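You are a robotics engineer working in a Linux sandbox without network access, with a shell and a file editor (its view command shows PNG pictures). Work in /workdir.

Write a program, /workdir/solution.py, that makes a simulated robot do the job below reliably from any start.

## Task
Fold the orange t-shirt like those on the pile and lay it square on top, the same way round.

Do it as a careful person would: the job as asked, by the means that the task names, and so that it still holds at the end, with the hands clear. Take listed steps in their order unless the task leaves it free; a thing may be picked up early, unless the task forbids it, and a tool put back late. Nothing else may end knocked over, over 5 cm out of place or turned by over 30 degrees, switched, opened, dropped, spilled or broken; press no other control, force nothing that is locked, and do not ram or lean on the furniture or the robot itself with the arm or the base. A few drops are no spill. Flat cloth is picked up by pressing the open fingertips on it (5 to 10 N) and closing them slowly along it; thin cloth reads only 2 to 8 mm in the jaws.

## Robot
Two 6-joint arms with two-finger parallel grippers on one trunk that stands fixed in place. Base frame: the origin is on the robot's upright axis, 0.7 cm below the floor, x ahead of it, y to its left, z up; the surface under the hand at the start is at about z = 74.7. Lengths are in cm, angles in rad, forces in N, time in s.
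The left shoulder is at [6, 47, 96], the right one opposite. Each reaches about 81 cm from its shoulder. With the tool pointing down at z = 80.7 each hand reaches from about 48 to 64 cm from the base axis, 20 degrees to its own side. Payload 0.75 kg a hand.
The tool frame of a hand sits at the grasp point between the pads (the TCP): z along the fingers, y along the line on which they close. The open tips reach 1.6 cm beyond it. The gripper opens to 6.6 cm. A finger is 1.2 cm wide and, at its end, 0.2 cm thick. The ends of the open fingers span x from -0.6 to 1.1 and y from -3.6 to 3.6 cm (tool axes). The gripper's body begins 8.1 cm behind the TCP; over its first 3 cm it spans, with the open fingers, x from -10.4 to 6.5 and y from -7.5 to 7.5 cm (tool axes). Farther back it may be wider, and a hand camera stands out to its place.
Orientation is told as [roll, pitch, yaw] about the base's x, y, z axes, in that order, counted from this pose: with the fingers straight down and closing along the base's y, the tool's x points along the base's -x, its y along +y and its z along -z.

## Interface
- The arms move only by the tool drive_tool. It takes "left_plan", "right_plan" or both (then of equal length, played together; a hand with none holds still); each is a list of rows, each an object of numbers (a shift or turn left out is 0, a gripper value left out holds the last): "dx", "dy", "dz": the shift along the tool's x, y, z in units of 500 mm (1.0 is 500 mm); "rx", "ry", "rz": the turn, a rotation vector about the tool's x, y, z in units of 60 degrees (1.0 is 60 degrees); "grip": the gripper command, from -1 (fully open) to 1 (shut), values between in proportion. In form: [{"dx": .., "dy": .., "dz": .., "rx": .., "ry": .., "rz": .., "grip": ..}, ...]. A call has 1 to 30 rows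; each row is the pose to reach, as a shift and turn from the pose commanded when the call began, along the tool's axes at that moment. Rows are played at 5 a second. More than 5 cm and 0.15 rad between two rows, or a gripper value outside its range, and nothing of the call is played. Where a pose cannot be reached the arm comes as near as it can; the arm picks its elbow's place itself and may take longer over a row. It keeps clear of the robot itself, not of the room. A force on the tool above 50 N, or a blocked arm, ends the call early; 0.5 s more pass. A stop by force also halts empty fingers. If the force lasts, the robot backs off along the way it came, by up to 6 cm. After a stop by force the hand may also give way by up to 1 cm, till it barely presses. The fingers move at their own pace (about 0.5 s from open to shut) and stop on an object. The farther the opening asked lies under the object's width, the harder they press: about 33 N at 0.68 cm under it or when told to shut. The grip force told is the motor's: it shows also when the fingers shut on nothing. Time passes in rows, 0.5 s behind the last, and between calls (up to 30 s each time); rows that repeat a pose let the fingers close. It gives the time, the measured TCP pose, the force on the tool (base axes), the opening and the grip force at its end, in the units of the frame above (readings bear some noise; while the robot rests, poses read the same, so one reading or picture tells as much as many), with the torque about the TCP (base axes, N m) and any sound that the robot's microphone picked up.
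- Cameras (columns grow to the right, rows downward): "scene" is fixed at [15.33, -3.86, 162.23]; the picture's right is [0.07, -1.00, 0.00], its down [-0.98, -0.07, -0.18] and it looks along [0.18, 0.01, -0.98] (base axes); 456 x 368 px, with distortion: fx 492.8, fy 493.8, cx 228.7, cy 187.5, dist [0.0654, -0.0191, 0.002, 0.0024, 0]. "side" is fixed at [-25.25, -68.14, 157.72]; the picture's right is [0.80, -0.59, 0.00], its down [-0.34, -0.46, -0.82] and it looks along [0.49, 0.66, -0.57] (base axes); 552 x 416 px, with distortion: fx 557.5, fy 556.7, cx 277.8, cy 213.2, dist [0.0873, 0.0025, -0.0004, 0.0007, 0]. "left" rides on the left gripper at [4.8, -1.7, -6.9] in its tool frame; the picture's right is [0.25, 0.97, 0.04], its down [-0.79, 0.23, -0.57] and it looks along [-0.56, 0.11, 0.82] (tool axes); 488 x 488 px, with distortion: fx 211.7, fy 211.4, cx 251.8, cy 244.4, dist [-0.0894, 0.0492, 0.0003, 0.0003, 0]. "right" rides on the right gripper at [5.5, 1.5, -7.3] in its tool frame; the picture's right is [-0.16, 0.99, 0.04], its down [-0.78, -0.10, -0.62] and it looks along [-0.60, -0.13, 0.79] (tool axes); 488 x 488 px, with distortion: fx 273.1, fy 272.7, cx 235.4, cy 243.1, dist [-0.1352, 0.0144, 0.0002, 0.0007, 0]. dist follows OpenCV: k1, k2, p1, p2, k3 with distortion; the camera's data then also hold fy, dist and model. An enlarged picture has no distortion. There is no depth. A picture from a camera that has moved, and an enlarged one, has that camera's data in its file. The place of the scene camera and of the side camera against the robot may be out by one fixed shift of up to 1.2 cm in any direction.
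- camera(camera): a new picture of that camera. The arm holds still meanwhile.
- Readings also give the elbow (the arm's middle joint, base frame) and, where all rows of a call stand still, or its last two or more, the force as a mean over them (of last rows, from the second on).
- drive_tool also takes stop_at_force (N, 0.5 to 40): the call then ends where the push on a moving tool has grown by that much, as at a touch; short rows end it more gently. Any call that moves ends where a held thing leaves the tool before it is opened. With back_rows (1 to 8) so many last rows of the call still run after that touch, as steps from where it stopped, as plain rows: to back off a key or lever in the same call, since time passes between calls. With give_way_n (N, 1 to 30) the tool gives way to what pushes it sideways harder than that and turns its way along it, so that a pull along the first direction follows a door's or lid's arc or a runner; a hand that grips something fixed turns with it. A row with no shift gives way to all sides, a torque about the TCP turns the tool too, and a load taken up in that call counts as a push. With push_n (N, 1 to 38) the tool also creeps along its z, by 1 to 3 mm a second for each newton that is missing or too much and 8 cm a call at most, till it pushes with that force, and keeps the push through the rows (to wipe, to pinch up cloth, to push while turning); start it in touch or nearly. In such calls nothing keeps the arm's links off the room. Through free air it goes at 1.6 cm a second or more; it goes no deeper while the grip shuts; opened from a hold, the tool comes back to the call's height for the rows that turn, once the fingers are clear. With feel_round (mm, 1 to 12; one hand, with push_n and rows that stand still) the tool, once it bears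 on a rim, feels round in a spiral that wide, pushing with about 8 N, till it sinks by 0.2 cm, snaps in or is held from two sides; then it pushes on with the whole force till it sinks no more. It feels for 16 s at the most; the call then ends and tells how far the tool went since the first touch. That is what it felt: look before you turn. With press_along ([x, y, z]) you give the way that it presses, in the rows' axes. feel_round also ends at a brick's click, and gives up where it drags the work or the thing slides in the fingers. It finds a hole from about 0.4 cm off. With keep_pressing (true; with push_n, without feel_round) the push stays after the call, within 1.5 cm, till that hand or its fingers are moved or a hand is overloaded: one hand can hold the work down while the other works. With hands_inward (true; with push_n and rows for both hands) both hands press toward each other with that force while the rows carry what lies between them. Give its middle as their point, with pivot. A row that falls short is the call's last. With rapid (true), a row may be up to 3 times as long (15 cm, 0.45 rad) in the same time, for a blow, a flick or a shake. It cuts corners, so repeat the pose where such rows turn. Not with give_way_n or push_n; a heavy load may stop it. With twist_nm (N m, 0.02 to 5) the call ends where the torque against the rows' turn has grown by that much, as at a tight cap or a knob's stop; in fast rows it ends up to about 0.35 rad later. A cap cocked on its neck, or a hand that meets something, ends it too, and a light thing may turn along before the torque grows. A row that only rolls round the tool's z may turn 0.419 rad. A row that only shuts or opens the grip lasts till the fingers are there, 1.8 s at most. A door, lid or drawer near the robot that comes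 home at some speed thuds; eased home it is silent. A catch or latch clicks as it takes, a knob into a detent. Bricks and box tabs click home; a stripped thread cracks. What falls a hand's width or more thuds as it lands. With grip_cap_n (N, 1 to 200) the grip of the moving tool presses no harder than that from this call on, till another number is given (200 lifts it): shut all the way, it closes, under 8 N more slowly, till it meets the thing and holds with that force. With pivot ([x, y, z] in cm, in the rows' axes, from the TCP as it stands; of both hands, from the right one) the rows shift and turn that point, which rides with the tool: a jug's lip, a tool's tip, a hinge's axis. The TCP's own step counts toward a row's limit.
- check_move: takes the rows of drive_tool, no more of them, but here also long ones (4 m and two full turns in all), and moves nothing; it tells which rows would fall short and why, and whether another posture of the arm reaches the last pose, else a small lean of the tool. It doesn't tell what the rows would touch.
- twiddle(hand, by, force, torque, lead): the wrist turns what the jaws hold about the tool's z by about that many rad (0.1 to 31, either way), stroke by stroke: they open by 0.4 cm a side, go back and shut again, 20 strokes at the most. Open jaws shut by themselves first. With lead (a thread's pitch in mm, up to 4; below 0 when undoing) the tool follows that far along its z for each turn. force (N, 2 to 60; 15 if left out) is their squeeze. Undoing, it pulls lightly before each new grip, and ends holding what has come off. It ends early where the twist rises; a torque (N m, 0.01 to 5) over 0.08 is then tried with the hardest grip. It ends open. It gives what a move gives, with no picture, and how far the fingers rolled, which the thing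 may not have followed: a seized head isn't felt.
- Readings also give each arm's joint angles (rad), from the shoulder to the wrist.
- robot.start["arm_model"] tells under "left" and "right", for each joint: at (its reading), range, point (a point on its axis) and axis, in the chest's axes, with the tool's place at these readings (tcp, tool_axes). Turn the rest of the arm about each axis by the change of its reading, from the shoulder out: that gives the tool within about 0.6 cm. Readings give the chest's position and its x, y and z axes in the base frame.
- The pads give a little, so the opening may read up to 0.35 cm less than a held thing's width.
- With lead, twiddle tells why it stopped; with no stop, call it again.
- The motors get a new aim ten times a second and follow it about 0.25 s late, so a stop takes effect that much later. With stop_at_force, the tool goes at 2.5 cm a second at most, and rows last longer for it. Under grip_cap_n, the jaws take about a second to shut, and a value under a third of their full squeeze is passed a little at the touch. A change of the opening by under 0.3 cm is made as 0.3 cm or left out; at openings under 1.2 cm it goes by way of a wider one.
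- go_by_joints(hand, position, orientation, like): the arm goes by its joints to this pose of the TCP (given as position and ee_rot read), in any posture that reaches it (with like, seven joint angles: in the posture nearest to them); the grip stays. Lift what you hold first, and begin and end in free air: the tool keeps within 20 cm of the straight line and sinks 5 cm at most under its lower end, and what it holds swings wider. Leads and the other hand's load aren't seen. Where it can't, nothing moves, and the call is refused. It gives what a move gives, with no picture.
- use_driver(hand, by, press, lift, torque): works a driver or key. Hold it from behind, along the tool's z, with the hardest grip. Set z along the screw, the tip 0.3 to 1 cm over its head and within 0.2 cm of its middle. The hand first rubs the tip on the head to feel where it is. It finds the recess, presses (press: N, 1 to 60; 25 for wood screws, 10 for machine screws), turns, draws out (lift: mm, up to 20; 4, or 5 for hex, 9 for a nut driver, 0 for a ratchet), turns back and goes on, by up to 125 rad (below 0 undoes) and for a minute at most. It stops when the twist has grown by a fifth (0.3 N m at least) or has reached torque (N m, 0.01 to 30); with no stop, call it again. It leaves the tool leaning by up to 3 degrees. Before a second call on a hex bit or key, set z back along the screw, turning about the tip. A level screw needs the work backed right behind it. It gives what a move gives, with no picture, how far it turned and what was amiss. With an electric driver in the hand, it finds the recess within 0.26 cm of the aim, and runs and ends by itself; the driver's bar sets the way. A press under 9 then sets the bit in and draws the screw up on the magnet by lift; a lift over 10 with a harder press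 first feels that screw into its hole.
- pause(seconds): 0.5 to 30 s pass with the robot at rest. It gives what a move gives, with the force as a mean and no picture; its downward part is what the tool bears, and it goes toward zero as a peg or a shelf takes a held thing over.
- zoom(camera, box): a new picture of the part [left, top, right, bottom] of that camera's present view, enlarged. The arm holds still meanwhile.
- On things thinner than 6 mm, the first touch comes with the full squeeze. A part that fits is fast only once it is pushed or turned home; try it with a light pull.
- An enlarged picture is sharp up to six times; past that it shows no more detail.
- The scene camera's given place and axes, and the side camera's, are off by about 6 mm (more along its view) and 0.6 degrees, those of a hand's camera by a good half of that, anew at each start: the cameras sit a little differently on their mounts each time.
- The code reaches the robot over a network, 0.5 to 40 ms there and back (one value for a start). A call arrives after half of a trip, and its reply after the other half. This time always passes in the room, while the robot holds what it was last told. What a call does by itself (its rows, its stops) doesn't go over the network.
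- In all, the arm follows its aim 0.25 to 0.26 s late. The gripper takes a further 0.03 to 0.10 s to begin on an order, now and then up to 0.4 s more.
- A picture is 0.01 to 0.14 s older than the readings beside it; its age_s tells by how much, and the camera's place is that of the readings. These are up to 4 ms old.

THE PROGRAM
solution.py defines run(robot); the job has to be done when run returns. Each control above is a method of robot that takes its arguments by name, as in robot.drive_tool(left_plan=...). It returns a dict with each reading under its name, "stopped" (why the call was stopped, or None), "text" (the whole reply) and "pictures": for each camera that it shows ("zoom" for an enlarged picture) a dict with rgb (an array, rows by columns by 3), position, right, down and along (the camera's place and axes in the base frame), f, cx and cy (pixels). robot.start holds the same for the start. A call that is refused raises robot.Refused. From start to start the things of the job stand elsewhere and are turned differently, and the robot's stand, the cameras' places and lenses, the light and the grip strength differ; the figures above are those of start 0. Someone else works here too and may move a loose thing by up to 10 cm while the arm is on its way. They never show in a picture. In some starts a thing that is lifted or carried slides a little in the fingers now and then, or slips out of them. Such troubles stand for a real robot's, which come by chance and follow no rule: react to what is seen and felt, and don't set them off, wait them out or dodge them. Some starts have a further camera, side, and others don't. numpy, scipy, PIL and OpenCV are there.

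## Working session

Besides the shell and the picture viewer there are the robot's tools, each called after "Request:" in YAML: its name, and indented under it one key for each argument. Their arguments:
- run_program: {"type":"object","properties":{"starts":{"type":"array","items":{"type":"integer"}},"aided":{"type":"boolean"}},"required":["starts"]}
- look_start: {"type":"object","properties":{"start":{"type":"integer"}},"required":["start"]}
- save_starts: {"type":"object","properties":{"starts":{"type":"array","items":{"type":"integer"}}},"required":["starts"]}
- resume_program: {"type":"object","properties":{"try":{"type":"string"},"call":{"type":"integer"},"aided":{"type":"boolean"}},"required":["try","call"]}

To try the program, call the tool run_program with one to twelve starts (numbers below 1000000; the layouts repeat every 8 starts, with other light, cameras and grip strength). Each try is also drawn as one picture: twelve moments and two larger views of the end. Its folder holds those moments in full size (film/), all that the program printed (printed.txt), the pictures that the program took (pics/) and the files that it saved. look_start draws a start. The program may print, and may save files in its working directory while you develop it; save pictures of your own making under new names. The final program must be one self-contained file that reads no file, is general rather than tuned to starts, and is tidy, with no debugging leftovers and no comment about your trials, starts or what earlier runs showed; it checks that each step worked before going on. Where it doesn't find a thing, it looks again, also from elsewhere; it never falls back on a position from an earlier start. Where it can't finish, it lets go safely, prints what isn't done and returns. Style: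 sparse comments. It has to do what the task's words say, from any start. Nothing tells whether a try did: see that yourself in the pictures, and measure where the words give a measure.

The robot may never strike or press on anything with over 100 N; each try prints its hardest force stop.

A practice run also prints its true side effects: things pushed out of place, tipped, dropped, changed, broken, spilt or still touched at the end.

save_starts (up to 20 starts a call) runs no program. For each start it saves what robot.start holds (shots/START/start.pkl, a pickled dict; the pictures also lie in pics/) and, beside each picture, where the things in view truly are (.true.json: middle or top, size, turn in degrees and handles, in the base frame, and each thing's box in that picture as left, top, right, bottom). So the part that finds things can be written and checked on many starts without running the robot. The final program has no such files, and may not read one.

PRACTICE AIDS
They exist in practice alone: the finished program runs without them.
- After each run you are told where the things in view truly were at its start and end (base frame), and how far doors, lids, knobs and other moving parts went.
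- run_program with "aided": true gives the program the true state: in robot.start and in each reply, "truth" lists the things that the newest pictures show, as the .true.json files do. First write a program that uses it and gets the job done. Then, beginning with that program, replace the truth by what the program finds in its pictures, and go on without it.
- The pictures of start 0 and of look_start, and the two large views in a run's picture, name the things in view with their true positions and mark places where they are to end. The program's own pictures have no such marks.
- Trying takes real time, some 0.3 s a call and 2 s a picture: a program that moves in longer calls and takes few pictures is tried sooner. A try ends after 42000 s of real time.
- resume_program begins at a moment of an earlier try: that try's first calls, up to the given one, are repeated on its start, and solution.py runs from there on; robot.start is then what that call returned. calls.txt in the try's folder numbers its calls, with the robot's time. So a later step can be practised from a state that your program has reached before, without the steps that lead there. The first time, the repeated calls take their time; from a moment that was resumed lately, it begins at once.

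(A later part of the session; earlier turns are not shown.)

```bash
cd /workdir/dev; cat stack.py
```

```text
GYRATION = 7.7
HOLD = 4.4
SCOOP_DEPTH, SCOOP_BITE = 4.5, 2.9
if VAR % 2: SCOOP_DEPTH, SCOOP_BITE = 4, 2.3  #D
SCOOP_LEAN = 1.05
PRINT_DEPTH = 15.2
PUSH_TILTS = (*np.arange(.4, .9, .02), *np.arange(.38, .08, -.02))


class Stacker(Folder):
    """Bringing the pile to where both hands reach it, laying the folded shirt on it and pushing it back."""

    def packet(self, sight, pose):
        """Pose of the folded shirt's middle, and its length."""
        pose = Pose(*middle(sight.mask), pose.angle)
        places = np.arange(-7, 8)
        for _ in range(2):
            sides, ends = sight.sides_at(pose, places), sight.ends_at(pose, places, 0)
            skew = (np.polyfit(places, sides.mean(1), 1)[0] - np.polyfit(places, ends[:, 1], 1)[0]) / 2
            pose = pose.shifted(0, sides.mean(), skew)
        length, widths = np.percentile(ends[:, 0], 80) - ends[:, 1].mean(), sides[:, 0] - sides[:, 1]
        log('packet', pose.origin, np.degrees(pose.angle), 'size %.1f %.1f' % (length, widths.mean()), 'fill %.2f' % (sight.area / length / widths.mean()), ends.T[:, ::2].round(1).tolist(), sides.T[:, ::2].round(1).tolist(), self.tee and (self.tee['corners'], self.tee['top_z'] - self.z))  #D
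        expect(abs(length - 1 - self.pile.length) < 3 and abs(widths.mean() - self.pile.width) < 3.5
               and .85 < sight.area / length / widths.mean() < 1.06, 'the shirt is not folded to size')
        return pose.shifted(ends[:, 1].mean() + length / 2), length

    def push_course(self, goal):
        """Poses of the pile on an arc towards the goal, and the pose, in the pile's frame, of the fingers that drive it so."""
        pile = self.pile
        shift = distance(goal.origin, pile.centre)
        spin = np.clip(wrap(goal.angle - pile.angle), -.09 * shift, .09 * shift)
        poses, course, curvature = pile.pose.arc(goal.origin, spin)
        way, across = frame(course)
        lines = np.outer(np.array([-2.9, 2.9]) - GYRATION ** 2 * curvature, across)
        depths = (np.array([pile.length, pile.width]) / 2 + np.sign(way) * lines) / np.maximum(abs(way), 1e-6)
        contacts = lines - np.outer(depths.min(1), way)
        return poses, Pose(*contacts.mean(0), heading(contacts[1] - contacts[0]) - np.pi / 2)

    def push_route(self, hand, poses, fingers):
        """Poses of the hand for as much of that course as it can reach."""
        route = []
        flip = abs(wrap(poses[len(poses) // 2].angle + fingers.angle - hand.outward(self.pile.centre))) > 1.9
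        for pose, gap in [(poses[0], 2.8), *((pose, -1.6) for pose in poses)]:
            spot, yaw = at(pose.world(fingers.world([-gap, 0])), self.z + 1.4), pose.angle + fingers.angle
            rot = hand.first_to_reach([spot], (upright(yaw, tilt) @ turn(flip * np.pi * UP) for tilt in PUSH_TILTS))
            if rot is None:
                break
            route.append((spot - TIP * rot[:, 2], rot))
        return route

    def push_pile(self, goal, whole=False):
        """Push low against the pile's side with the open fingers, as far as one hand can; False if none can."""
        poses, fingers = self.push_course(goal)
        hand, route = max(((h, self.push_route(h, poses, fingers)) for h in self.hands), key=lambda choice: len(choice[1]))
        log('push', self.pile.centre, round(np.degrees(self.pile.angle)), 'to', goal.origin, round(np.degrees(goal.angle)), 'fingers', fingers.origin, round(np.degrees(fingers.angle)), len(poses), hand.name, len(route) - 1)  #D
        if len(route) <= (len(poses) if whole else min(len(poses), 3)):
            return False
        (start, rot), *route = route
        self.rig.move({hand: [(at(start, self.z + 26), upright(hand.outward(start)), OPEN), (start + 13 * UP, rot), (start + 3 * UP, rot)]}, rest=1)
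        self.rig.steer({hand: (start, rot)})
        self.rig.move({hand: [(pos + hand.lag * UP, rot) for pos, rot in route]})
        self.rig.steer({hand: route[-1]})
        back = hand.pos - hand.lag * [1, 1, 0] - at(3.5 * frame(poses[len(route) - 1].angle + fingers.angle)[0], -1)
        self.rig.move({hand: [(back, None), (back + 15 * UP, None)]})
        self.pile = self.pile.moved(poses[len(route) - 1])
        return True

    def slide_pile(self, goal):
        pile = self.pile
        beyond = Pose(*goal.origin + 2.5 * unit(goal.origin - pile.centre), goal.angle + .1 * wrap(goal.angle - pile.angle))
        self.slide(self.right, [pile.pose, beyond], pile.height + 2 * self.covered, 4)
        self.pile = pile.moved(goal)

    def make_room(self, sight):
        """Slide the pile aside if it stands where the shirt is to be spread."""
        for _ in range(3):
            if self.pile_edge < -28.5:
                break
            self.slide_pile(Pose(max(self.pile.centre[0], self.near_edge(-30, -50) + 13), -43, 0))
            sight = self.look('room', PILE_STATIONS)
        return sight

    def pile_at(self, pose, within, angle):
        return distance(pose.origin, self.pile.centre) < within and abs(wrap(pose.angle - self.pile.angle)) < angle

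    def return_pile(self):
        """Bring the pile back to where it stood; where no hand reaches all the way, the left passes it to the right."""
        for _ in range(6):
            if self.pile_at(self.home, 2.2, .3):
                break
            x, y = self.pile.centre
            pushed = self.covered and distance(self.home.origin, self.pile.centre) > 1.5 and (
                self.push_pile(self.home, whole=y > -18) or (y > -20 and self.push_pile(Pose(min(x, 40), -22.5, 0))))
            if not pushed:
                self.slide_pile(self.home)
            self.look('pushed', PILE_STATIONS)
        log('home', self.home.origin, np.degrees(self.home.angle))  #D
        return self.pile_at(self.home, 4.5, .45)

    def tow(self, pose, goal, spin):
        """Draw the folded shirt along an arc by its leading edge, so that it turns without wrinkling."""
        poses, course, curvature = pose.arc(goal, spin)
        aside = np.clip(-GYRATION ** 2 * curvature, -6.3, 6.3)
        spot = np.array([np.sqrt(7 ** 2 - aside ** 2), aside]) @ frame(course)
        poses.append(poses[-1].shifted(*pose.local(poses[1].origin), poses[1].angle - pose.angle))
        log('tow', pose.origin, round(np.degrees(pose.angle)), 'to', goal, round(np.degrees(pose.angle + spin)), 'spot', spot, len(poses))  #D
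        self.slide(self.left, [p.shifted(*spot) for p in poses], 2.2, 3)
        return poses[-2]

    def bring_together(self, pose):
        """Slide the folded shirt, its open end towards the robot, and the pile side by side."""
        place = Pose(max(self.near_edge(12, 34) + 13, 40), 22, np.pi)
        stand = Pose(max(self.near_edge(-5, -32) + 12.5, 40), -16, 0)
        for _ in range(7):
            sight = self.look('packet', PILE_STATIONS if self.pile.centre[1] < -20 else ())
            pose, length = self.packet(sight, pose)
            spin = wrap(place.angle - pose.angle + 1) - 1
            shirt_there, pile_there = distance(pose.origin, place.origin) < 3.2 and abs(spin) < .25, self.pile_at(stand, 2.5, .2)
            if shirt_there and pile_there:
                return sight, pose, length
            if spin < -2.1:
                pose = self.tow(pose, place.world([-12, 0]), spin + np.pi / 2)
            elif not shirt_there:
                pose = self.tow(pose, place.origin, spin)
            if not pile_there:
                self.slide_pile(stand)
        raise Setback('the shirt and the pile could not be brought together')

    def holding(self, pose, ahead, span, height, flip=0, gap=0, lean=1):
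        """Poses of both hands, pointing at each other across a line ahead of the pose and rolled about it by flip.

        The span and the height are those of their lower fingertips."""
        poses = {}
        for hand in self.hands:
            rot = turn(-hand.side * lean * at(pose.axes[0], 0)) @ upright(pose.angle + hand.side * flip)
            tip = TIP * rot[:, 2] - (gap / 2 + .3) * np.sign(rot[2, 1]) * rot[:, 1]
            poses[hand] = at(pose.world([ahead, hand.side * span / 2]), self.z + height) - tip, rot
        return poses

    def scoop(self, grip, width):
        """Slide a finger under either side of the folded shirt, and draw its lowest layer out again while the jaws shut.

        If a hand has not got all layers, they draw back and False is given."""
        start, under, span = width + 3.5, width - 2 * SCOOP_DEPTH, width - 2 * SCOOP_BITE
        above = self.holding(grip, 0, start + 3, 13, 0, JAWS, SCOOP_LEAN)
        expect(self.rig.move({h: [(pos, rot, OPEN), (pos - 9.5 * UP, rot)] for h, (pos, rot) in above.items()}, rest=1),
               'an arm could not get to the cloth')
        self.rig.steer(self.holding(grip, 0, start, .7, 0, JAWS, SCOOP_LEAN))
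        give = {h: h.lag for h in self.hands}

        def follow(*stages):
            self.rig.move({h: [(pos + give[h], rot, opening(gap)) for span, height, gap, lean in stages
                               for pos, rot in [self.holding(grip, 0, span, height, 0, gap, lean)[h]]] for h in self.hands}, step=.7, rest=1)
            log('tips', [(grip.local((p := h.fingertips - (h.gap / 2 + .3) * np.sign(h.rot[2, 1]) * h.seen_rot[:, 1])[:2]).round(1).tolist(), round(p[2] - self.z, 1)) for h in self.hands])  #D
        follow((start, -.6, JAWS, SCOOP_LEAN), (under, -.6, JAWS, SCOOP_LEAN))
        self.peek('slid', True)  #D
        follow((span, 0, 3, .95), (span, 1, 0, .85))
        self.peek('shut', True)  #D
        if all(h.gap > .45 for h in self.hands):
            return True
        log('MISSED')  #D
        follow((span, 0, 3, .95), (span + 2, 0, JAWS, SCOOP_LEAN), (start + 3, 0, JAWS, SCOOP_LEAN))
        return False

    def pick_up(self, pose):
        """Lift the folded shirt by its shoulders; gives its length, how much of it hangs down, and the hands' span."""
        for _ in range(3):
            sight, pose, length = self.bring_together(pose)
            self.bare = self.pile.pose, relief(sight.views, self.z, self.pile.pose)
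            held = np.median(sight.ends_at(pose, range(-7, 8), 0)[:, 0]) - HOLD
            sides = sight.sides_at(pose, held + np.arange(-1, 2)).mean(0)
            grip, drop, span = pose.shifted(held, sides.mean(), np.pi), length / 2 + held, np.ptp(sides) - 2 * SCOOP_BITE - .2
            log('held', held, sides)  #D
            if self.scoop(grip, np.ptp(sides)):
                self.carry(self.holding(grip, 0, span, 6, .5), step=1.5)
                self.carry(self.holding(grip, 7, span, 15, 1.3), self.holding(grip, 8, span, drop + 12, 1.6), step=2)
                log('span', span, distance(*(h.fingertips for h in self.hands)))  #D
                return length, drop, span
        raise Setback('the hands do not get all layers of the folded shirt')

    def drape(self, end, span, drop):
        """Hang the shirt before the pile's edge and draw it over, till the hands stand at the end pose."""
        top, front = self.pile.height, -self.pile.length / 2 - 2 - self.pile.pose.local(end.origin)[0]
        self.carry(self.holding(end, front, span, top + drop + 5, 1.6), step=2.5)
        self.rig.steer(self.holding(end, front, span, top + drop - 4, 1.6), step=2, rest=1)
        for ahead, height, flip in ((-9, drop - 4, 1.9), (-3, drop - 9, 2.3), (0, 1.8, 2.6)):
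            self.check_hold(self.hands)
            self.rig.steer(self.holding(end, ahead, span, top + height, flip), 1 + (ahead == 0), step=1.5)
        self.check_hold(self.hands)

    def lay_on_pile(self, pose):
        """The shirt hangs from its shoulders; drawn over the pile, it comes to lie face up."""
        length, drop, span = self.pick_up(pose)
        self.covered, pile = True, self.pile
        end = pile.pose.shifted(drop - length / 2 - 1.8)
        for tolerance in (.8, 1, 1.2, 1.6):
            self.drape(end, span, drop)
            if tolerance == .8: self.peek('lain', True)  #D
            ahead, aside = self.misplacement(length)
            if max(abs(ahead) - .4, abs(aside)) < tolerance:
                break
            self.carry(*(self.holding(end, back, span, pile.height + height, flip)
                         for back, height, flip in ((-4, drop - 6, 2.1), (-10, drop + 4, 1.6))), step=2)
            end = end.shifted(-ahead, -.15 * aside, np.clip(.07 * aside, -.25, .25))
            drop -= ahead
        else:
            raise Setback('the shirt does not come to lie square')
        opened, out = (self.holding(end, 0, width, pile.height + 1.8, 2.8, 3) for width in (span, span + 13))
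        self.rig.move({h: [(opened[h][0] + h.lag, opened[h][1], opening(3)), (None, None), (out[h][0] + h.lag, out[h][1])] for h in self.hands}, step=1)
        self.rig.move({h: [self.holding(end, -5, span + 16, pile.height + height, flip)[h] for height, flip in ((10, 2.6), (18, 1))] for h in self.hands})

    def top_of_pile(self, views):
        """How far cloth juts out over the pile's left, right, collar end and crease, at a few places each; and where the print lies."""
        pile, level = self.pile, self.z + self.pile.height + .8
        for view in views:
            view.classify(level, self.top)
        sight = Sight(views, level, polygon(pile.corners()))
        sides, ends = sight.sides_at(pile.pose, (-7, -4.5, 1, 6)), sight.ends_at(pile.pose, (-6, -2, 2, 6), 0)
        prints = [pile.pose.local(spot) for view in views for spot, _ in limes(view, level, 1.5)]
        over = np.concatenate([abs(sides.T) - pile.width / 2, abs(ends.T) - pile.length / 2])
        log('overhang', over.round(1).tolist(), 'lime', np.round(prints, 1).tolist())  #D
        return over, np.median(prints, 0) if prints else None

    def misplacement(self, length):
        """How far ahead and how far to the left the shirt's chest lies while the hands still hold it."""
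        over, lime = self.top_of_pile(self.glance('lain').views)
        expect(lime is not None, 'the print does not show on top')
        return lime[0] - length / 2 + PRINT_DEPTH, (lime[1] + np.mean(over[0, :2] - over[1, :2])) / 2

    def load_on_pile(self, views):
        """How thick cloth lies on the pile, and how far inside the pile's edges each point of the patch is."""
        pose, heights = self.bare
        return relief(views, self.z, pose) - heights, np.min([self.pile.length, self.pile.width] - 2 * abs(PATCH), axis=-1) / 2

    def check_top(self):
        views = self.look('top').views
        (over, lime), (thickness, inside) = self.top_of_pile(views), self.load_on_pile(views)
        thin, thick = np.percentile(thickness[inside > 2.8], [3, 99])
        log('CHECK', over.max(), lime, thin, thick)  #D
        expect(over.max() < 3.2, 'the shirt sticks out from the pile')
        expect(lime is not None and distance(lime, [-PRINT_OFFSET, 0]) < 3, 'the print does not lie as on the pile')
        expect(.5 < thin and thick < 6.8, 'the shirt does not lie evenly')

    def clear_pile(self):
        """Lift a badly laid shirt off the pile again, by its thickest place."""
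        hand = self.right
        for _ in range(4):
            thickness, inside = self.load_on_pile(self.look('clear').views)
            log('load', np.percentile(thickness[inside > 2], [50, 90, 97]))  #D
            if np.percentile(thickness[inside > 2], 90) < .8:
                break
            best = np.unravel_index(np.argmax(ndimage.gaussian_filter(thickness * (inside > 2), 16)), inside.shape)
            spot = at(self.bare[0].world(PATCH[best]), self.z + self.pile.height + min(.6 * thickness[best], 2.5))
            pos, rot = hand.touching(spot, upright(hand.outward(spot)))
            self.stroke(hand, [(pos, rot, opening(gap)) for gap in (*np.linspace(4, 0, 7), 0)], 3)
            if THIN < hand.gap < 1.2:
                self.rig.move({hand: [(pos + 14 * UP, rot)]}, step=2)
                self.peek('lifted')  #D
            self.release()
        self.covered = False
```

```bash
cd /workdir/dev; cat unfold.py shirt.py
```

```text
HANG = 55
HEM_SPAN = 28
APART = np.array([.5, -.5])


class Spreader(Bench):
    """Getting the shirt to lie open and face down, its hem towards the robot."""

    def grip_at(self, sight, tip):
        way = sight.inward(tip, 5)
        return tip + BITE * way, way

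    def spare(self, hand, sight, tip):
        """How well the hand gets to a tip; negative if it cannot pinch there, or has kept missing there."""
        spot, way = self.grip_at(sight, tip)
        hopeless = (depth_inside(self.table, spot) < 1.5 or depth_inside(self.pile.corners(), [spot, spot - 5 * way]).max() > -4.5
                    or sum(distance(spot, miss) < 3.5 for miss in self.misses) > 2)
        return -1 if hopeless or self.pinch_rot(hand, spot, way) is None else 71 - distance(spot, hand.shoulder[:2])

    def trail(self, hand, sight, tip):
        """Lift the shirt by one tip and lower it halfway, so that its lowest tip lies free; gives the way it went."""
        self.pinch({hand: self.grip_at(sight, tip)}, gap=5.6)
        start, way = np.array([max(self.near_edge(0) + 16, 40), -4 * hand.side]), np.array([0, hand.side])
        rot = upright(hand.outward(start))
        self.carry(*({hand: pose} for pose in (
            (hand.pos + 22 * UP, upright(hand.yaw)), (at(start, self.z + HANG + 6), rot), (None, None),
            (at(start, self.z + HANG - 1), rot), (at(start + 25 * way, self.z + HANG - 24), rot))))
        return way

    def drop(self, hand, way):
        self.carry({hand: (at(hand.pos[:2] + (10 if hand is self.left else 2) * way, self.z + 9), None)})
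        self.let_go([hand], JAWS)
        self.lead = -way

    def pair(self, xs, ys, heights):
        """Poses of both hands with their fingertips at these places over the table."""
        places = np.broadcast_arrays(xs, ys, heights)
        return {h: (np.array([x, y, self.z + TIP + height]), upright(h.turned)) for h, x, y, height in zip(self.hands, *places)}

    def line_of_hands(self):
        return wrap(heading(self.left.pos - self.right.pos) - np.pi / 2)

    def wheel(self, centre, span, height, angle=0):
        """Raise both hands and turn the line between them, till it runs across that heading."""
        a, b = (h.pos[:2] for h in self.hands)
        first, last = np.array([*(a + b) / 2, distance(a, b), self.line_of_hands()]), np.array([*centre, span, angle])
        stages = [{}, {}, {}, {}]
        for hand in self.hands:
            shares = np.array([0, .3, .65, 1])
            spots = [p[:2] + hand.side * p[2] / 2 * frame(p[3])[1] for p in first + np.outer(shares, last - first)]
            rolls = np.interp(shares, (0, 1), [wrap(hand.yaw - hand.outward(spots[0])), wrap(hand.turned - hand.outward(spots[-1]))])
            for stage, spot, roll, level in zip(stages, spots, rolls, (14, .72 * height, height, height)):
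                stage[hand] = at(spot, max(hand.pos[2], self.z + TIP + level)), upright(hand.outward(spot) + roll)
        self.carry(*stages)

    def lay_taut(self):
        """Stretch the held shirt between the hands and lay it down towards the robot."""
        for hand in self.hands:
            hand.turned = np.clip(wrap(hand.yaw - self.line_of_hands() + hand.side * .6), -1.1, 1.1) - hand.side * .6
        self.wheel((57, 0), 38, 42)
        for span in np.arange(42, 58, 3):
            self.carry(self.pair(57, span * APART, 42))
            reached = distance(self.left.seen_pos, self.right.seen_pos)
            log('span %.1f reached %.1f' % (span, reached))  #D
            if span - reached > 2.6:
                break
        self.peek('taut')  #D
        ys, near = (reached - 1) * APART, max(self.near_edge(-25, 25) + 4, 28.5)
        self.carry(*(self.pair(x, ys, height) for x, height in ((70, 39), (58, 27), (near + 6, 6), (near + 1, 3), (near, 1.8))), rapid=True)
        self.let_go(self.hands)
        self.lead = np.array([1, 0])

    def spread(self, hand, sight, tip):
        """Hold the shirt by this tip and by the one that then hangs lowest, and lay it down taut."""
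        other = self.right if hand is self.left else self.left
        self.park([other])
        way = self.trail(hand, sight, tip)
        sight = self.glance('trail')
        tip = min(sight.tips(), key=lambda p: p @ way)
        if self.spare(other, sight, tip) < 0 or distance(tip, hand.pos[:2]) < 14:
            return self.drop(hand, way)
        self.pinch({other: self.grip_at(sight, tip)}, gap=5.6)
        self.lay_taut()

    def take_tips(self, sight, tips):
        """Pinch the first tip with the left hand and the second with the right; False if they cannot."""
        ahead, abreast = unit(tips[0] - tips[1])
        if abreast < -.25 or min(self.spare(h, sight, tip) for h, tip in zip(self.hands, tips)) < 0:
            return False
        grips = {h: self.grip_at(sight, tip) for h, tip in zip(self.hands, tips)}
        if abreast < .35:
            near = self.right if ahead > 0 else self.left
            self.pinch({near: grips.pop(near)}, gap=5.2)
            self.carry({near: (near.pos + [1, 8 * near.side, 5], None)})
        self.pinch(grips, gap=5.2)
        return True

    def lay_by_hem(self):
        """Hang the shirt from its hem corners, swing it out and lay it down towards the robot."""
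        for hand in self.hands:
            hand.turned = np.copysign(np.pi / 2, wrap(hand.yaw - self.line_of_hands()))
        x = self.hem_line + 2.8
        self.wheel((54, 0), HEM_SPAN + 1.5, 52)
        self.peek('hung')  #D
        path = (54, 52), (54, 52), *[(69.5, 49.5)] * 2, (57.5, 32.5), (x + 5, 6.5), (x + 1, 3.5)
        self.carry(*(self.pair(x, (HEM_SPAN + .03 * height) * APART, height) for x, height in path), step=5.3, rapid=True)
        self.rig.steer(self.pair(x, HEM_SPAN * APART, 1.5), step=2)

    def change_hands(self):
        """Set the hem down along the line between the arms, and let each hand take the other's corner."""
        xs = np.array([54, max(self.near_edge(-3, 20) + 5, 30)])
        for hand, x in zip(self.hands, xs):
            out = hand.outward((x, -2))
            hand.turned = out + np.clip(np.copysign(np.pi / 2, wrap(hand.yaw - self.line_of_hands())) - np.pi / 2 - out, -2.4, 2.4)
        self.wheel((xs.mean(), 19), np.ptp(xs), 46, -np.pi / 2)
        self.carry(self.pair(xs, 22, 21), self.pair(xs, 3, 5), self.pair(xs, -2, 1.8))
        self.let_go(self.hands)
        sight = self.look('across')
        tips = [min(sight.tips(), key=lambda tip: distance(tip, (x, -5))) for x in (xs[1] - 3, xs[0] + 3)]
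        expect(distance(*tips) > 20 and self.take_tips(sight, tips), 'the hem corners do not lie free')

    def open_out(self, face_up):
        """With the hem corners in hand, lay the shirt flat on its front."""
        if not face_up:
            self.lay_by_hem()
        if face_up or self.glance('face').face_up:
            self.change_hands()
            self.lay_by_hem()
        self.rig.move({h: [(None, None, opening(2.5)), (h.pos + [-1.5, 3.5 * h.side, .5], None)] for h in self.hands}, step=1.2)
        self.let_go(self.hands)
        self.lead = np.array([1, 0])

    def loosen(self, sight, sides):
        """One step towards two known corners that the hands can take."""
        def nearer(tip):
            return max(self.hands, key=lambda h: self.spare(h, sight, tip) + .01 * h.side * tip[1])

        def handy(tips):
            return [tip for tip in tips if self.spare(nearer(tip), sight, tip) > 0]
        cuffs, tips = handy(side.cuff for side in sides), handy(sight.tips()) or handy(outline(sight.mask)[::4 * SCALE])
        expect(tips, 'the shirt lies out of reach', Failed)
        if self.lead is None and not cuffs:
            hand = self.left if self.spare(self.left, sight, tips[0]) > 3 else nearer(tips[0])
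            return self.drop(hand, self.trail(hand, sight, tips[0]))
        tip = cuffs[0] if cuffs else max(tips[:5], key=lambda t: t @ self.lead)
        self.spread(nearer(tip), sight, tip)
# Half of the flat shirt: along (from the neck towards the collar's side) and across.
NAPE, NECK, SHOULDER, CUFF, UNDERCUFF, ARMPIT, HEM, HEM_MIDDLE = HALF = np.array(
    [[-1.5, 0], [0, 5.3], [-4.8, 14.7], [-14, 26.3], [-21, 21], [-19.8, 17], [-46.6, 16.5], [-46.6, 0]])
ROOM = np.array([[0, 27], [-22, 27], [-22, 17], HEM])


class Pose:
    """Where the shirt lies: its neck, and the heading from the hem to the neck."""

    def __init__(self, x, y, angle):
        self.origin, self.angle, self.axes = np.array([x, y]), wrap(angle), frame(angle)

    def world(self, points):
        return self.origin + np.asarray(points) @ self.axes

    def local(self, points):
        return (np.asarray(points) - self.origin) @ self.axes.T

    def shifted(self, ahead, aside=0, spin=0):
        return Pose(*self.world([ahead, aside]), self.angle + spin)

    def arc(self, goal, spin):
        """Poses on the arc that leads to a point while turning by spin, its heading in their frame, and its curvature."""
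        course, length = heading(goal - self.origin) - spin / 2, distance(goal, self.origin) / np.sinc(spin / 2 / np.pi)
        poses = [Pose(*self.origin + t * length * np.sinc(t * spin / 2 / np.pi) * frame(course + t * spin / 2)[0], self.angle + t * spin)
                 for t in np.linspace(0, 1, int(max(length / 1.5, abs(spin) / .11)) + 2)]
        return poses, course - self.angle, spin / max(length, .1)


def along(corners, side=1):
    """Points one centimetre apart on a run of the half outline, each with its outward normal."""
    rows = []
    for a, b in zip(corners, corners[1:]):
        count = max(1, int(round(distance(a, b))))
        rows += [[a + (b - a) * (i + .5) / count, unit(b - a)[::-1] * [1, -1]] for i in range(count)]
    return np.array(rows) * [1, side]


def misfit(sight, pose, marks):
    """Distance of each mark from the outline, the more where the outline faces another way."""
    points, normals = pose.world(marks[:, 0]), marks[:, 1] @ pose.axes
    facing = (sample(sight.depth, points - normals) - sample(sight.depth, points + normals)) / 2
    return np.hypot(sample(sight.depth, points), 2 * (1 - facing))


def refine(sight, pose, marks):
    x = [*pose.origin, pose.angle]
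    for noise in (2, .8):
        x = least_squares(lambda x: sample(sight.depth, Pose(*x).world(marks[:, 0])), x, loss='cauchy', f_scale=noise,
                          x_scale=[1, 1, .04], diff_step=1e-3, max_nfev=30).x
    return Pose(*x)


class Side:
    """One side of the shirt, from its hem corner to its cuff; sign is that of its across values."""

    def __init__(self, pose, sign, cuff, hem, sleeve):
        self.pose, self.sign, self.cuff, self.hem, self.sleeve = pose, sign, cuff, hem, sleeve


def find_sides(sight):
    """Stretches of the outline that run straight from a corner to an armpit and on round a sleeve."""
    ring = ndimage.gaussian_filter1d(outline(sight.mask), 2, axis=0, mode='wrap')
    sides = []
    for tip in sight.tips():
        for way in (1, -1):
            run = np.roll(ring, -np.argmin(distance(ring, tip)), 0)[::way]
            lengths = np.cumsum(distance(run, np.roll(run, 1, 0)))
            run = np.column_stack([np.interp(np.arange(0, 60, .5), lengths, values) for values in run.T])
            seam = run[10:36]
            axis = np.linalg.svd(seam - seam.mean(0))[2][0]
            axes = frame(heading(axis * np.sign(axis @ (seam[-1] - seam[0]))))
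            sign = -np.sign(np.sum(sample(sight.depth, seam + axes[1]) - sample(sight.depth, seam - axes[1])))
            corner = seam.mean(0) + axes[0] * ((tip - seam.mean(0)) @ axes[0])
            pose = Pose(*(corner - HEM * [1, sign] @ axes), heading(axes[0]))
            a, c = (pose.local(run) * [1, sign]).T
            top = 44 + np.argmax((c + .25 * a)[44:105])
            armpit = np.argmax(c[42:74] - c[32:64] > 3) + 32
            straight = np.ptp(c[10:36]) < 1.5 and -5 < c[0] - HEM[1] < 2.5
            sleeve = c[armpit + 10] - c[armpit] > 3 and top - armpit < 44 and 21 < c[top] < 33 and -28 < a[top] < -7
            if straight and sleeve and all(distance(run[top], s.cuff) > 4 or s.sign != sign for s in sides):
                sides.append(Side(pose, sign, run[top], tip, run[top + 10]))
    return sides


class Body:
    """A shirt whose hem and side seams lie flat; lists hold its left and its right part, seen from the hem."""

    def __init__(self, sight, pose, marks):
        self.pose = pose
        ring = outline(sight.mask)
        a, c = pose.local(ring).T
        self.hems = [ring[np.argmax(s * c - a - 99 * (a > -36))] for s in (1, -1)]
        self.cuffs = [ring[np.argmax(s * c + .25 * a - 99 * (a < -28))] for s in (1, -1)]
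        self.spans = abs(pose.local(self.cuffs)[:, 1])
        shoulders = np.concatenate([along([NECK, SHOULDER], s) for s in (1, -1)])
        self.lacking = -sample(sight.depth, pose.world(shoulders[:, 0])).reshape(2, -1).mean(1)
        tops = sight.ends_at(pose, np.outer((1, -1), (4, 5, 6, 12, 13, 14)).ravel(), -24)[:, 0].reshape(2, 2, 3).mean(2)
        self.slopes = tops[:, 0] - tops[:, 1]
        self.surplus = area(sight.mask & ~morph(polygon(pose.world([*ROOM, *ROOM[::-1] * [1, -1]])), cv2.MORPH_DILATE, 2))
        self.fit = np.mean(misfit(sight, pose, marks) < 1.8) - self.surplus / 200


def find_body(sight):
    """The flat body between two corners that lie a hem's width apart, or None."""
    marks = np.concatenate([along([ARMPIT - [6, 0], HEM, HEM_MIDDLE], s) for s in (1, -1)])
    bodies = []
    for left, right in permutations(sight.tips(), 2):
        if 26 < distance(left, right) < 39:
            angle = heading(left - right) - np.pi / 2
            bodies.append(Body(sight, refine(sight, Pose(*(left + right) / 2 - HEM[0] * frame(angle)[0], angle), marks), marks))
    return max((body for body in bodies if body.fit > .55), key=lambda body: body.fit, default=None)
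```

```bash
cd /workdir/dev; cat scene.py vision.py
```

```text
PRINT_OFFSET = 3.6
PATCH = np.moveaxis(np.mgrid[12:-12:-1 / 8, 12:-12:-1 / 8], 0, -1)


def chroma(rgb):
    logs = np.log(blur(rgb, .15) + 4)
    return logs[..., :2] - logs[..., 1:]


def frame(angle):
    return np.array([[np.cos(angle), np.sin(angle)], [-np.sin(angle), np.cos(angle)]])


def middle(mask):
    return GRID[mask].mean(0).astype(float)


def hull(points):
    return cv2.convexHull(np.float32(points))[:, 0].astype(float)


def depth_inside(corners, points):
    """How far points lie inside a convex polygon (negative: outside)."""
    edges = np.roll(corners, -1, 0) - corners
    normals = edges[:, ::-1] * [-1, 1] / np.linalg.norm(edges, axis=1, keepdims=True)
    normals *= np.sign(np.sum(normals * (corners.mean(0) - corners), axis=1, keepdims=True))
    return (np.asarray(points) @ normals.T - np.sum(normals * corners, axis=1)).min(-1)


def find_table(views, spots):
    """Corners of the table: its grain is alike in all views only as far as its top goes."""
    agree, weight = np.zeros((2, *GRID.shape[:2]), 'f4')
    for i, a in enumerate(views):
        for b in views[:i]:
            agree += a.grain * b.grain
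            weight += (a.grain ** 2 + b.grain ** 2) / 2 * (a.bare & b.bare)
    inner = polygon(hull(spots))
    slopes = np.concatenate([np.stack(np.gradient(v.grain), -1)[inner & v.bare] for v in views])
    axes = frame(wrap(heading(np.linalg.eigh(slopes.T @ slopes)[1][:, 1]), np.pi / 2))
    local, held = GRID @ axes.T, spots @ axes.T
    low, high = np.percentile(held, [8, 92], axis=0)
    steps = sum(np.linalg.norm(np.gradient(blur(np.log(v.rgb + 4), .3), axis=(0, 1)), axis=(0, 3)) * morph(v.rgb.max(2) > 0, cv2.MORPH_ERODE, 1.2)
                for v in views)
    limits = np.zeros((2, 2))
    for k in (0, 1):
        band = (local[..., 1 - k] > low[1 - k]) & (local[..., 1 - k] < high[1 - k])
        for j, (sign, begin) in enumerate(((-1, low[k]), (1, high[k]))):
            bins = np.floor(2 * sign * (local[..., k] - begin)).astype(int) + 8
            use = band & (bins >= 0)
            a, w, step = (np.convolve(np.bincount(bins[use], v[use], 400), np.ones(3), 'same') for v in (agree, weight, steps))
            end = 8 + np.argmax(((a < .3 * w) | (w < 20))[8:])
            limits[j, k] = begin + sign * (end - 15.5 + np.argmax(step[end - 8:end + 8])) / 2
    return np.array([[limits[i, 0], limits[j, 1]] for i, j in ((0, 0), (1, 0), (1, 1), (0, 1))]) @ axes


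class Block:
    """A stack of folded cloth as an upright box; angle is the heading of its collar end."""

    def __init__(self, centre, angle, length, width, height, guessed=False):
        self.centre, self.angle = np.array(centre, float), angle
        self.length, self.width, self.height = length, width, height
        self.axes, self.guessed = frame(angle), guessed

    @property
    def pose(self):
        return Pose(*self.centre, self.angle)

    def moved(self, pose, guessed=True):
        return Block(pose.origin, pose.angle, self.length, self.width, self.height, guessed)

    def corners(self, margin=0):
        half = np.array([self.length, self.width]) / 2 + margin
        return self.centre + np.array([[1, 1], [-1, 1], [-1, -1], [1, -1]]) * half @ self.axes

    def shadow(self, view, z, margin=0):
        """The part of the table that the block hides from a view."""
        eye, corners = view.place()[0], self.corners(margin)
        return hull([*corners, *(eye[:2] + (corners - eye[:2]) * (eye[2] - z) / (eye[2] - z - self.height - margin))])


def rim(view, mask):
    """Points where mask borders on bare table in a view."""
    edge = morph(mask, cv2.MORPH_DILATE, .2) & ~mask
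    return GRID[edge & view.clear][::2].astype(float)


def fit_block(views, z, guess, spread, reach=3.5):
    """The block whose outline suits all views best, and the share of the outline that lies on it."""
    start = np.array([*guess.centre, guess.angle, guess.length, guess.width, guess.height])
    x = start
    for reach, noise in ((reach, 1.), (2., .3)):
        rims = []
        for view in views:
            points = rim(view, view.cloth)
            points = points[depth_inside(Block(x[:2], *x[2:]).shadow(view, z), points) > -reach]
            rims.append(points[depth_inside(hull([*points, x[:2]]), points) < 3 * noise] if len(points) > 10 else points)

        def gaps(x):
            block = Block(x[:2], *x[2:])
            return np.concatenate([depth_inside(block.shadow(v, z), points) + .1 for v, points in zip(views, rims)])

        def residuals(x):
            g = gaps(x) / noise
            return np.concatenate([.3 * g / (1 + g ** 2) ** .4, (x - start) / spread])
        x = least_squares(residuals, x, diff_step=1e-3, x_scale=[1, 1, .1, 1, 1, 1], max_nfev=25).x
    g = gaps(x)
    return Block(x[:2], *x[2:]), np.sum(abs(g) < .7) / (len(g) + 20)


def limes(view, z, height):
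    """Middles and radii of the whole, round green prints that a view shows, taken to lie at height."""
    eye, found = view.place()[0], []
    shrink = (eye[2] - z - height) / (eye[2] - z)
    for blob in blobs(view.print, 35):
        centre, radius = cv2.minEnclosingCircle(np.float32(outline(blob)))
        if area(blob) > .72 * np.pi * radius ** 2 and view.cloth[morph(blob, cv2.MORPH_DILATE, .4)].all():
            found.append((eye[:2] + (middle(blob) - eye[:2]) * shrink, np.sqrt(area(blob) / np.pi) * shrink))
    return found


def find_block(views, z, like, near=None):
    """A folded shirt of about the size `like`, found by its print; None if no view shows one."""
    inside = np.any([v.cloth for v in views], 0) & ~np.any([v.clear for v in views], 0)
    spots, best = [], (None, .4)
    for lime, radius in (found for view in views for found in limes(view, z, like.height)):
        if any(distance(lime, s) < 3 for s in spots) or (near is not None and distance(lime, near) > 18):
            continue
        spots.append(lime)

        def placed(angle):
            return Block(lime + PRINT_OFFSET * frame(angle)[0], angle, like.length, like.width, like.height)

        def cover(block):
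            return 2 * inside[polygon(block.corners())].mean() - inside[polygon(block.corners(2))].mean()
        block = fit_block(views, z, max(map(placed, np.arange(0, 2 * np.pi, .1)), key=cover), [5, 5, .5, 2, 2, 1])[0]
        angle = block.angle + np.pi / 2 * np.round(wrap(heading(block.centre - lime) - block.angle) / (np.pi / 2))
        guess = Block(block.centre, wrap(angle), like.length, like.width, like.height)
        block, quality = fit_block(views, z, guess, [5, 5, .5, 1, 1, .5])
        if quality > best[1]:
            best = block, quality
    return best[0]


def follow_block(views, z, pile):
    """Where the pile stands with the shirt on it, given about where it should."""
    inside = np.any([v.cloth for v in views], 0) & ~np.any([v.clear for v in views], 0) & polygon(pile.corners(10))
    guesses = [Block(centre, pile.angle + spin, pile.length, pile.width, pile.height + 2.5)
               for centre in (pile.centre, middle(inside | polygon(pile.corners(-9)))) for spin in (0, -.4, .4)]
    block, quality = max((fit_block(views, z, guess, [5, 5, .5, .5, .5, .7]) for guess in guesses), key=lambda fit: fit[1])
    log('follow', quality, block.length, block.width, block.height)  #D
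    return pile.moved(block.pose, False) if quality > .3 else None


def relief(views, z, pose):
    """Heights over the table on the patch round a pose: those at which the views agree best."""
    heights, scores = np.arange(0, 15, .15), []
    for images in map(np.array, zip(*(view.weave(pose.world(PATCH), z + heights) for view in views))):
        count = np.count_nonzero(images, axis=0)
        scores.append(cv2.GaussianBlur((images.sum(0) ** 2 - (images ** 2).sum(0)) / np.maximum(count * (count - 1), 2), (0, 0), 4.5))
    return ndimage.median_filter(heights[np.argmax(scores, 0)], 11)


class Sight:
    """What one round of views shows of the shirt."""

    def __init__(self, views, z, table, pile=None):
        self.views = views
        free = [v.seen & ~polygon(pile.shadow(v, z, .8)) if pile else v.seen for v in views]
        cloth = np.any([v.cloth & f for v, f in zip(views, free)], 0) & ~np.any([v.clear for v in views], 0)
        cloth &= morph(table, cv2.MORPH_DILATE, 6)
        parts = [b for b in blobs(morph(morph(cloth, cv2.MORPH_OPEN, .3), cv2.MORPH_CLOSE, 1), 15) if area(b & table) > 15]
        self.mask = ndimage.binary_fill_holes(parts[0]) if parts else cloth & False
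        self.face_up = max(area((v.green | v.print) & f & self.mask) for v, f in zip(views, free)) > 15
        self.area = area(self.mask)
        self.depth = blur(ndimage.distance_transform_edt(self.mask) - ndimage.distance_transform_edt(~self.mask), .3) / SCALE

    def inward(self, xy, radius):
        """Direction into the cloth at a point of its outline."""
        return unit(middle((distance(GRID, xy) < radius) & self.mask) - xy)

    def tips(self):
        """Corners of the outline, the sharpest first."""
        points = outline(self.mask)
        filled = sample(cv2.filter2D(self.mask.astype('f4'), -1, disc(3) / disc(3).sum()), points)
        rank = np.argsort(np.argsort(filled))
        peaks = np.flatnonzero(rank == ndimage.minimum_filter1d(rank, 6 * SCALE, mode='wrap'))
        return points[peaks[np.argsort(rank[peaks])][:13]]

    def edge(self, start, way):
        """The last point of the cloth on a ray that starts inside it."""
        points = start + np.outer(np.arange(0, 40, .1), way)
        return points[np.argmax(sample(self.depth, points) < 0)]

    def sides_at(self, pose, places):
        """For each place along the shirt, how far the cloth goes across: to the near side and to the far side."""
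        return np.array([[pose.local(self.edge(pose.world([a, 0]), s * pose.axes[1]))[1] for s in (1, -1)] for a in places])

    def ends_at(self, pose, places, start):
        """For each place across the shirt, how far the cloth goes along: to the collar's end and to the other."""
        return np.array([[pose.local(self.edge(pose.world([start, c]), s * pose.axes[0]))[0] for s in (1, -1)] for c in places])
SCALE = 5
X_MAX, X_MIN, Y_MAX, Y_MIN = 88, 12, 64, -72
GRID = np.stack(np.meshgrid(X_MAX - np.arange((X_MAX - X_MIN) * SCALE) / SCALE,
                            Y_MAX - np.arange((Y_MAX - Y_MIN) * SCALE) / SCALE, indexing='ij'), -1).astype('f4')


def to_world(pixels):
    return np.array([X_MAX, Y_MAX]) - np.asarray(pixels, float)[..., ::-1] / SCALE


def to_pixels(xy):
    return ((np.array([X_MAX, Y_MAX]) - np.asarray(xy, float)) * SCALE)[..., ::-1]


def sample(image, xy):
    p = to_pixels(xy)
    return ndimage.map_coordinates(image, [np.atleast_1d(p[..., 1]), np.atleast_1d(p[..., 0])], order=1, mode='nearest')


def disc(radius):
    size = 2 * int(round(radius * SCALE)) + 1
    return cv2.getStructuringElement(cv2.MORPH_ELLIPSE, (size, size))


def morph(mask, operation, radius):
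    return cv2.morphologyEx(mask.astype('u1'), operation, disc(radius)) > 0


def blur(image, cm):
    return cv2.GaussianBlur(image.astype('f4'), (0, 0), cm * SCALE)


def polygon(points):
    image = np.zeros(GRID.shape[:2], 'u1')
    cv2.fillPoly(image, [np.round(to_pixels(points) * 16).astype('i4')], 1, shift=4)
    return image > 0


def blobs(mask, least):
    labels, count = ndimage.label(mask)
    sizes = np.bincount(labels.ravel(), minlength=count + 1)
    return [labels == i for i in np.argsort(-sizes) if i and sizes[i] >= least * SCALE ** 2]


def area(mask):
    return mask.sum() / SCALE ** 2


def outline(mask):
    contour = max(cv2.findContours(mask.astype('u1'), cv2.RETR_EXTERNAL, cv2.CHAIN_APPROX_NONE)[0], key=len)
    return to_world(contour[:, 0])


def project(tile, rays):
    depth = np.maximum(rays @ np.float32(tile['along']), 1e-3)
    return [np.float32(rays @ np.float32(tile[axis]) / depth * tile['f'] + tile[centre]) for axis, centre in (('right', 'cx'), ('down', 'cy'))]


class View:
    """Enlarged pictures from one camera place, with the correction of that place."""

    def __init__(self, tiles, tool=None):
        self.tiles, self.tool = tiles, tool
        self.origin = np.array(tiles[0]['position'], float)
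        self.pivot = self.origin if tool is None else tool[0]
        self.spread = np.repeat([.012, .9] if tool is None else [.07, .4], 3)
        self.error = np.zeros(6)

    def place(self, error=None):
        error = self.error if error is None else error
        spin = turn(error[:3])
        return self.pivot + spin @ (self.origin - self.pivot) + error[3:], spin

    def ground(self, rays, z, error=None):
        centre, spin = self.place(error)
        rays = rays @ spin.T
        return centre[:2] + rays[:, :2] * (z - centre[2]) / rays[:, 2:]

    def rays(self, xy, z, error=None):
        centre, spin = self.place(error)
        return (np.column_stack([xy, np.full(len(xy), z)]) - centre) @ spin

    def flat(self, z):
        """The picture laid onto the level z, and where it shows that level."""
        rays = self.rays(GRID.reshape(-1, 2), z).astype('f4')
        free = np.ones(len(rays), bool)
        if self.tool is not None:
            pos, rot = self.tool
            fingers = np.cross(rot[:, 1], pos + rot @ [1.5, 0, TIP + .2] - self.origin)
            free = rays @ fingers * (rot[:, 0] @ fingers) > 0
        total, weight = np.zeros((*GRID.shape[:2], 3), 'f4'), np.zeros(GRID.shape[:2], 'f4')
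        for tile in self.tiles:
            u, v = project(tile, rays.reshape(total.shape))
            rows, columns = tile['rgb'].shape[:2]
            inside = np.clip(np.minimum(np.minimum(u, columns - 1 - u), np.minimum(v, rows - 1 - v)) - 1, 0, 30)
            rgb = cv2.remap(cv2.GaussianBlur(tile['rgb'], (0, 0), .6), u, v, cv2.INTER_LINEAR).astype('f4')
            inside *= free.reshape(weight.shape) & (rgb.max(2) > 2)
            shared = (inside > 0) & (weight > 0)
            if shared.sum() > 200:
                rgb *= total[shared].sum(0) / (rgb[shared] * weight[shared, None]).sum(0)
            total += rgb * inside[..., None]
            weight += inside
        return total / np.maximum(weight, 1e-6)[..., None], weight > 0

    def find_grain(self, z):
        rgb, seen = self.flat(z)
        seen = seen & (rgb.max(2) > 40)
        red = chroma(rgb)[..., 0]
        bare = morph(seen & (abs(red - np.median(red[seen])) < .17), cv2.MORPH_ERODE, .8)

        def mean(image, cm):
            return blur(image * bare, cm) / (blur(bare, cm) + 1e-4)
        grey = np.log(rgb.mean(2) + 4)
        grain = (mean(grey, .16) - mean(grey, .8)) * bare
        self.grain, self.bare, self.rgb = grain / np.sqrt(mean(grain ** 2, 2.4) + 1e-5), bare, rgb

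    def classify(self, z, table):
        """Which parts of the level z show cloth, the print's green, or bare table."""
        self.rgb, seen = self.flat(z)
        self.seen = seen = morph(seen, cv2.MORPH_ERODE, .4)
        tint, light = chroma(self.rgb), self.rgb.max(2)
        sample = seen & table & (light > 40)
        if area(sample) < 50:
            self.cloth = self.green = self.print = self.clear = sample & False
            return
        wood = sample & (tint[..., 0] < np.percentile(tint[sample, 0], 25) + .12)
        self.green = sample & (tint[..., 0] < min(np.median(tint[wood, 0]) - .15, .02)) & (tint[..., 1] > .35)
        tint -= np.median(tint[wood], 0)
        red = sample & (tint[..., 0] > .25)
        orange = np.median(tint[red], 0) if area(red) > 30 else np.array([.4, .4])
        weights = orange * [1, .25]
        share = tint @ (weights / (weights @ orange))
        cloth = morph(seen & (share > .55) & (tint[..., 0] > .12), cv2.MORPH_OPEN, .2)
        self.green = morph(morph(self.green, cv2.MORPH_CLOSE, .6), cv2.MORPH_OPEN, .4) & morph(cloth, cv2.MORPH_DILATE, 5)
        self.cloth = ndimage.binary_fill_holes(morph(cloth | self.green, cv2.MORPH_CLOSE, .3))
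        self.print = morph(self.cloth & ~cloth, cv2.MORPH_OPEN, 1)
        self.clear = seen & ~self.cloth & (abs(share) < .55) & (light > .35 * np.median(light[wood]))

    def weave(self, patch, levels):
        """The cloth's fine pattern as it would look on a patch of each level; zero where the view does not show it."""
        greys = [np.log(tile['rgb'][..., :2].sum(2, dtype='f4') + 8) for tile in self.tiles]
        coarse = .3 * self.tiles[0]['f'] / distance(self.origin, at(patch.mean((0, 1)), levels[0]))
        patterns = [cv2.GaussianBlur(grey, (0, 0), .8) - cv2.GaussianBlur(grey, (0, 0), coarse) for grey in greys]
        for z in levels:
            rays, image = np.float32(self.rays(patch.reshape(-1, 2), z)).reshape(*patch.shape[:2], 3), 0
            for tile, pattern in zip(self.tiles, patterns):
                part = cv2.remap(pattern, *project(tile, rays), cv2.INTER_LINEAR)
                image = np.where(part != 0, part, image)
            yield image / np.sqrt(cv2.GaussianBlur(image ** 2, (0, 0), 2.4) + 1e-6)

    def features(self):
        image = np.clip(128 + 45 * self.grain, 0, 255).astype('u1')
        points, looks = cv2.SIFT_create(contrastThreshold=.02, edgeThreshold=30).detectAndCompute(image, self.bare.astype('u1'))
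        return to_world(np.reshape([p.pt for p in points], (-1, 2)) - .25), looks


def match_features(a, b):
    """Rough pairs of table points, found however far the views are off."""
    (spots_a, looks_a), (spots_b, looks_b) = a, b
    if min(len(spots_a), len(spots_b)) < 10:
        return np.zeros((0, 2, 2))
    pairs = np.reshape([(spots_a[m.queryIdx], spots_b[m.trainIdx]) for m, n in cv2.BFMatcher().knnMatch(looks_a, looks_b, k=2)
                        if m.distance < .85 * n.distance], (-1, 2, 2))
    pairs = pairs[np.linalg.norm(pairs[:, 0] - pairs[:, 1], axis=1) < 16]
    if len(pairs) < 12:
        return pairs[:0]
    good = cv2.findHomography(pairs[:, 0], pairs[:, 1], cv2.RANSAC, .45)[1]
    return pairs[good[:, 0] > 0] if good is not None and good.sum() >= 12 else pairs[:0]


def match_patches(a, b, reach):
    """Exact pairs of table points in two views that agree to within reach."""
    h, w, r = 12, 20, int(reach * SCALE)
    shared = cv2.blur((a.bare & b.bare).astype('f4'), (2 * w + 1, 2 * h + 1))
    pairs = []
    for row in range(h + r, shared.shape[0] - h - r, 16):
        for column in range(w + r, shared.shape[1] - w - r, 24):
            if shared[row, column] < .9:
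                continue
            score = cv2.matchTemplate(b.grain[row - h - r:row + h + r + 1, column - w - r:column + w + r + 1],
                                      a.grain[row - h:row + h + 1, column - w:column + w + 1], cv2.TM_CCOEFF_NORMED)
            _, best, _, (u, v) = cv2.minMaxLoc(score)
            if best < .65 or not (0 < u < 2 * r and 0 < v < 2 * r):
                continue
            n = score[v - 1:v + 2, u - 1:u + 2]
            mixed = (n[2, 2] + n[0, 0] - n[0, 2] - n[2, 0]) / 4
            bend = np.array([[n[1, 0] + n[1, 2] - 2 * best, mixed], [mixed, n[0, 1] + n[2, 1] - 2 * best]])
            if np.linalg.det(bend) > 1e-5:
                fine = np.linalg.solve(bend, [(n[1, 0] - n[1, 2]) / 2, (n[0, 1] - n[2, 1]) / 2])
                pairs.append(to_world([[column, row], np.array([column + u - r, row + v - r]) + fine]))
    return np.reshape(pairs, (-1, 2, 2))


def adjust(free, links, z, z_spread, noise):
    """Correct the free views' places and the table's height so that paired points coincide."""
    links = [(a, b, a.rays(pairs[:, 0], z), b.rays(pairs[:, 1], z)) for a, b, pairs in links if len(pairs) >= 3]
    if not links:
        return z

    def residuals(x):
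        errors = {v: x[6 * i:6 * i + 6] for i, v in enumerate(free)}
        gaps = []
        for a, b, rays_a, rays_b in links:
            rays = b.rays(a.ground(rays_a, x[-1], errors.get(a)), x[-1], errors.get(b))
            gaps.append((rays * rays_b[:, 2:] / rays[:, 2:] - rays_b)[:, :2])
        gaps = np.concatenate(gaps) / [noise, 3 * noise]
        gaps /= np.sqrt(1 + soft * np.sum(gaps ** 2, axis=1, keepdims=True) ** power)
        return np.concatenate([gaps.ravel(), *[errors[v] / v.spread for v in free], [(x[-1] - z) / z_spread]])
    x = np.concatenate([*[v.error for v in free], [z]])
    for soft, power in ((1, .5), (.25, .9)):
        x = least_squares(residuals, x, x_scale='jac', max_nfev=20, ftol=1e-4).x
    for i, v in enumerate(free):
        v.error = x[6 * i:6 * i + 6]
    return x[-1]


def register(free, known, z, z_spread, rough=True):
    """Bring views into line with each other and with known ones; gives the table's height and the matched points."""
    couples = [(a, b) for i, a in enumerate(free) for b in known + free[:i]]
    for view in free:
        view.find_grain(z)
    if rough:
        found = {view: view.features() for view in known + free}
        adjust(free, [(a, b, match_features(found[a], found[b])) for a, b in couples], z, z_spread, .2)
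    for reach, noise in ((2.5, .1), (1.2, .05)):
        for view in free:
            view.find_grain(z)
        links = [(a, b, match_patches(a, b, reach)) for a, b in couples]
        z = adjust(free, links, z, z_spread, noise)
    for view in free:
        view.find_grain(z)
    return z, links
```

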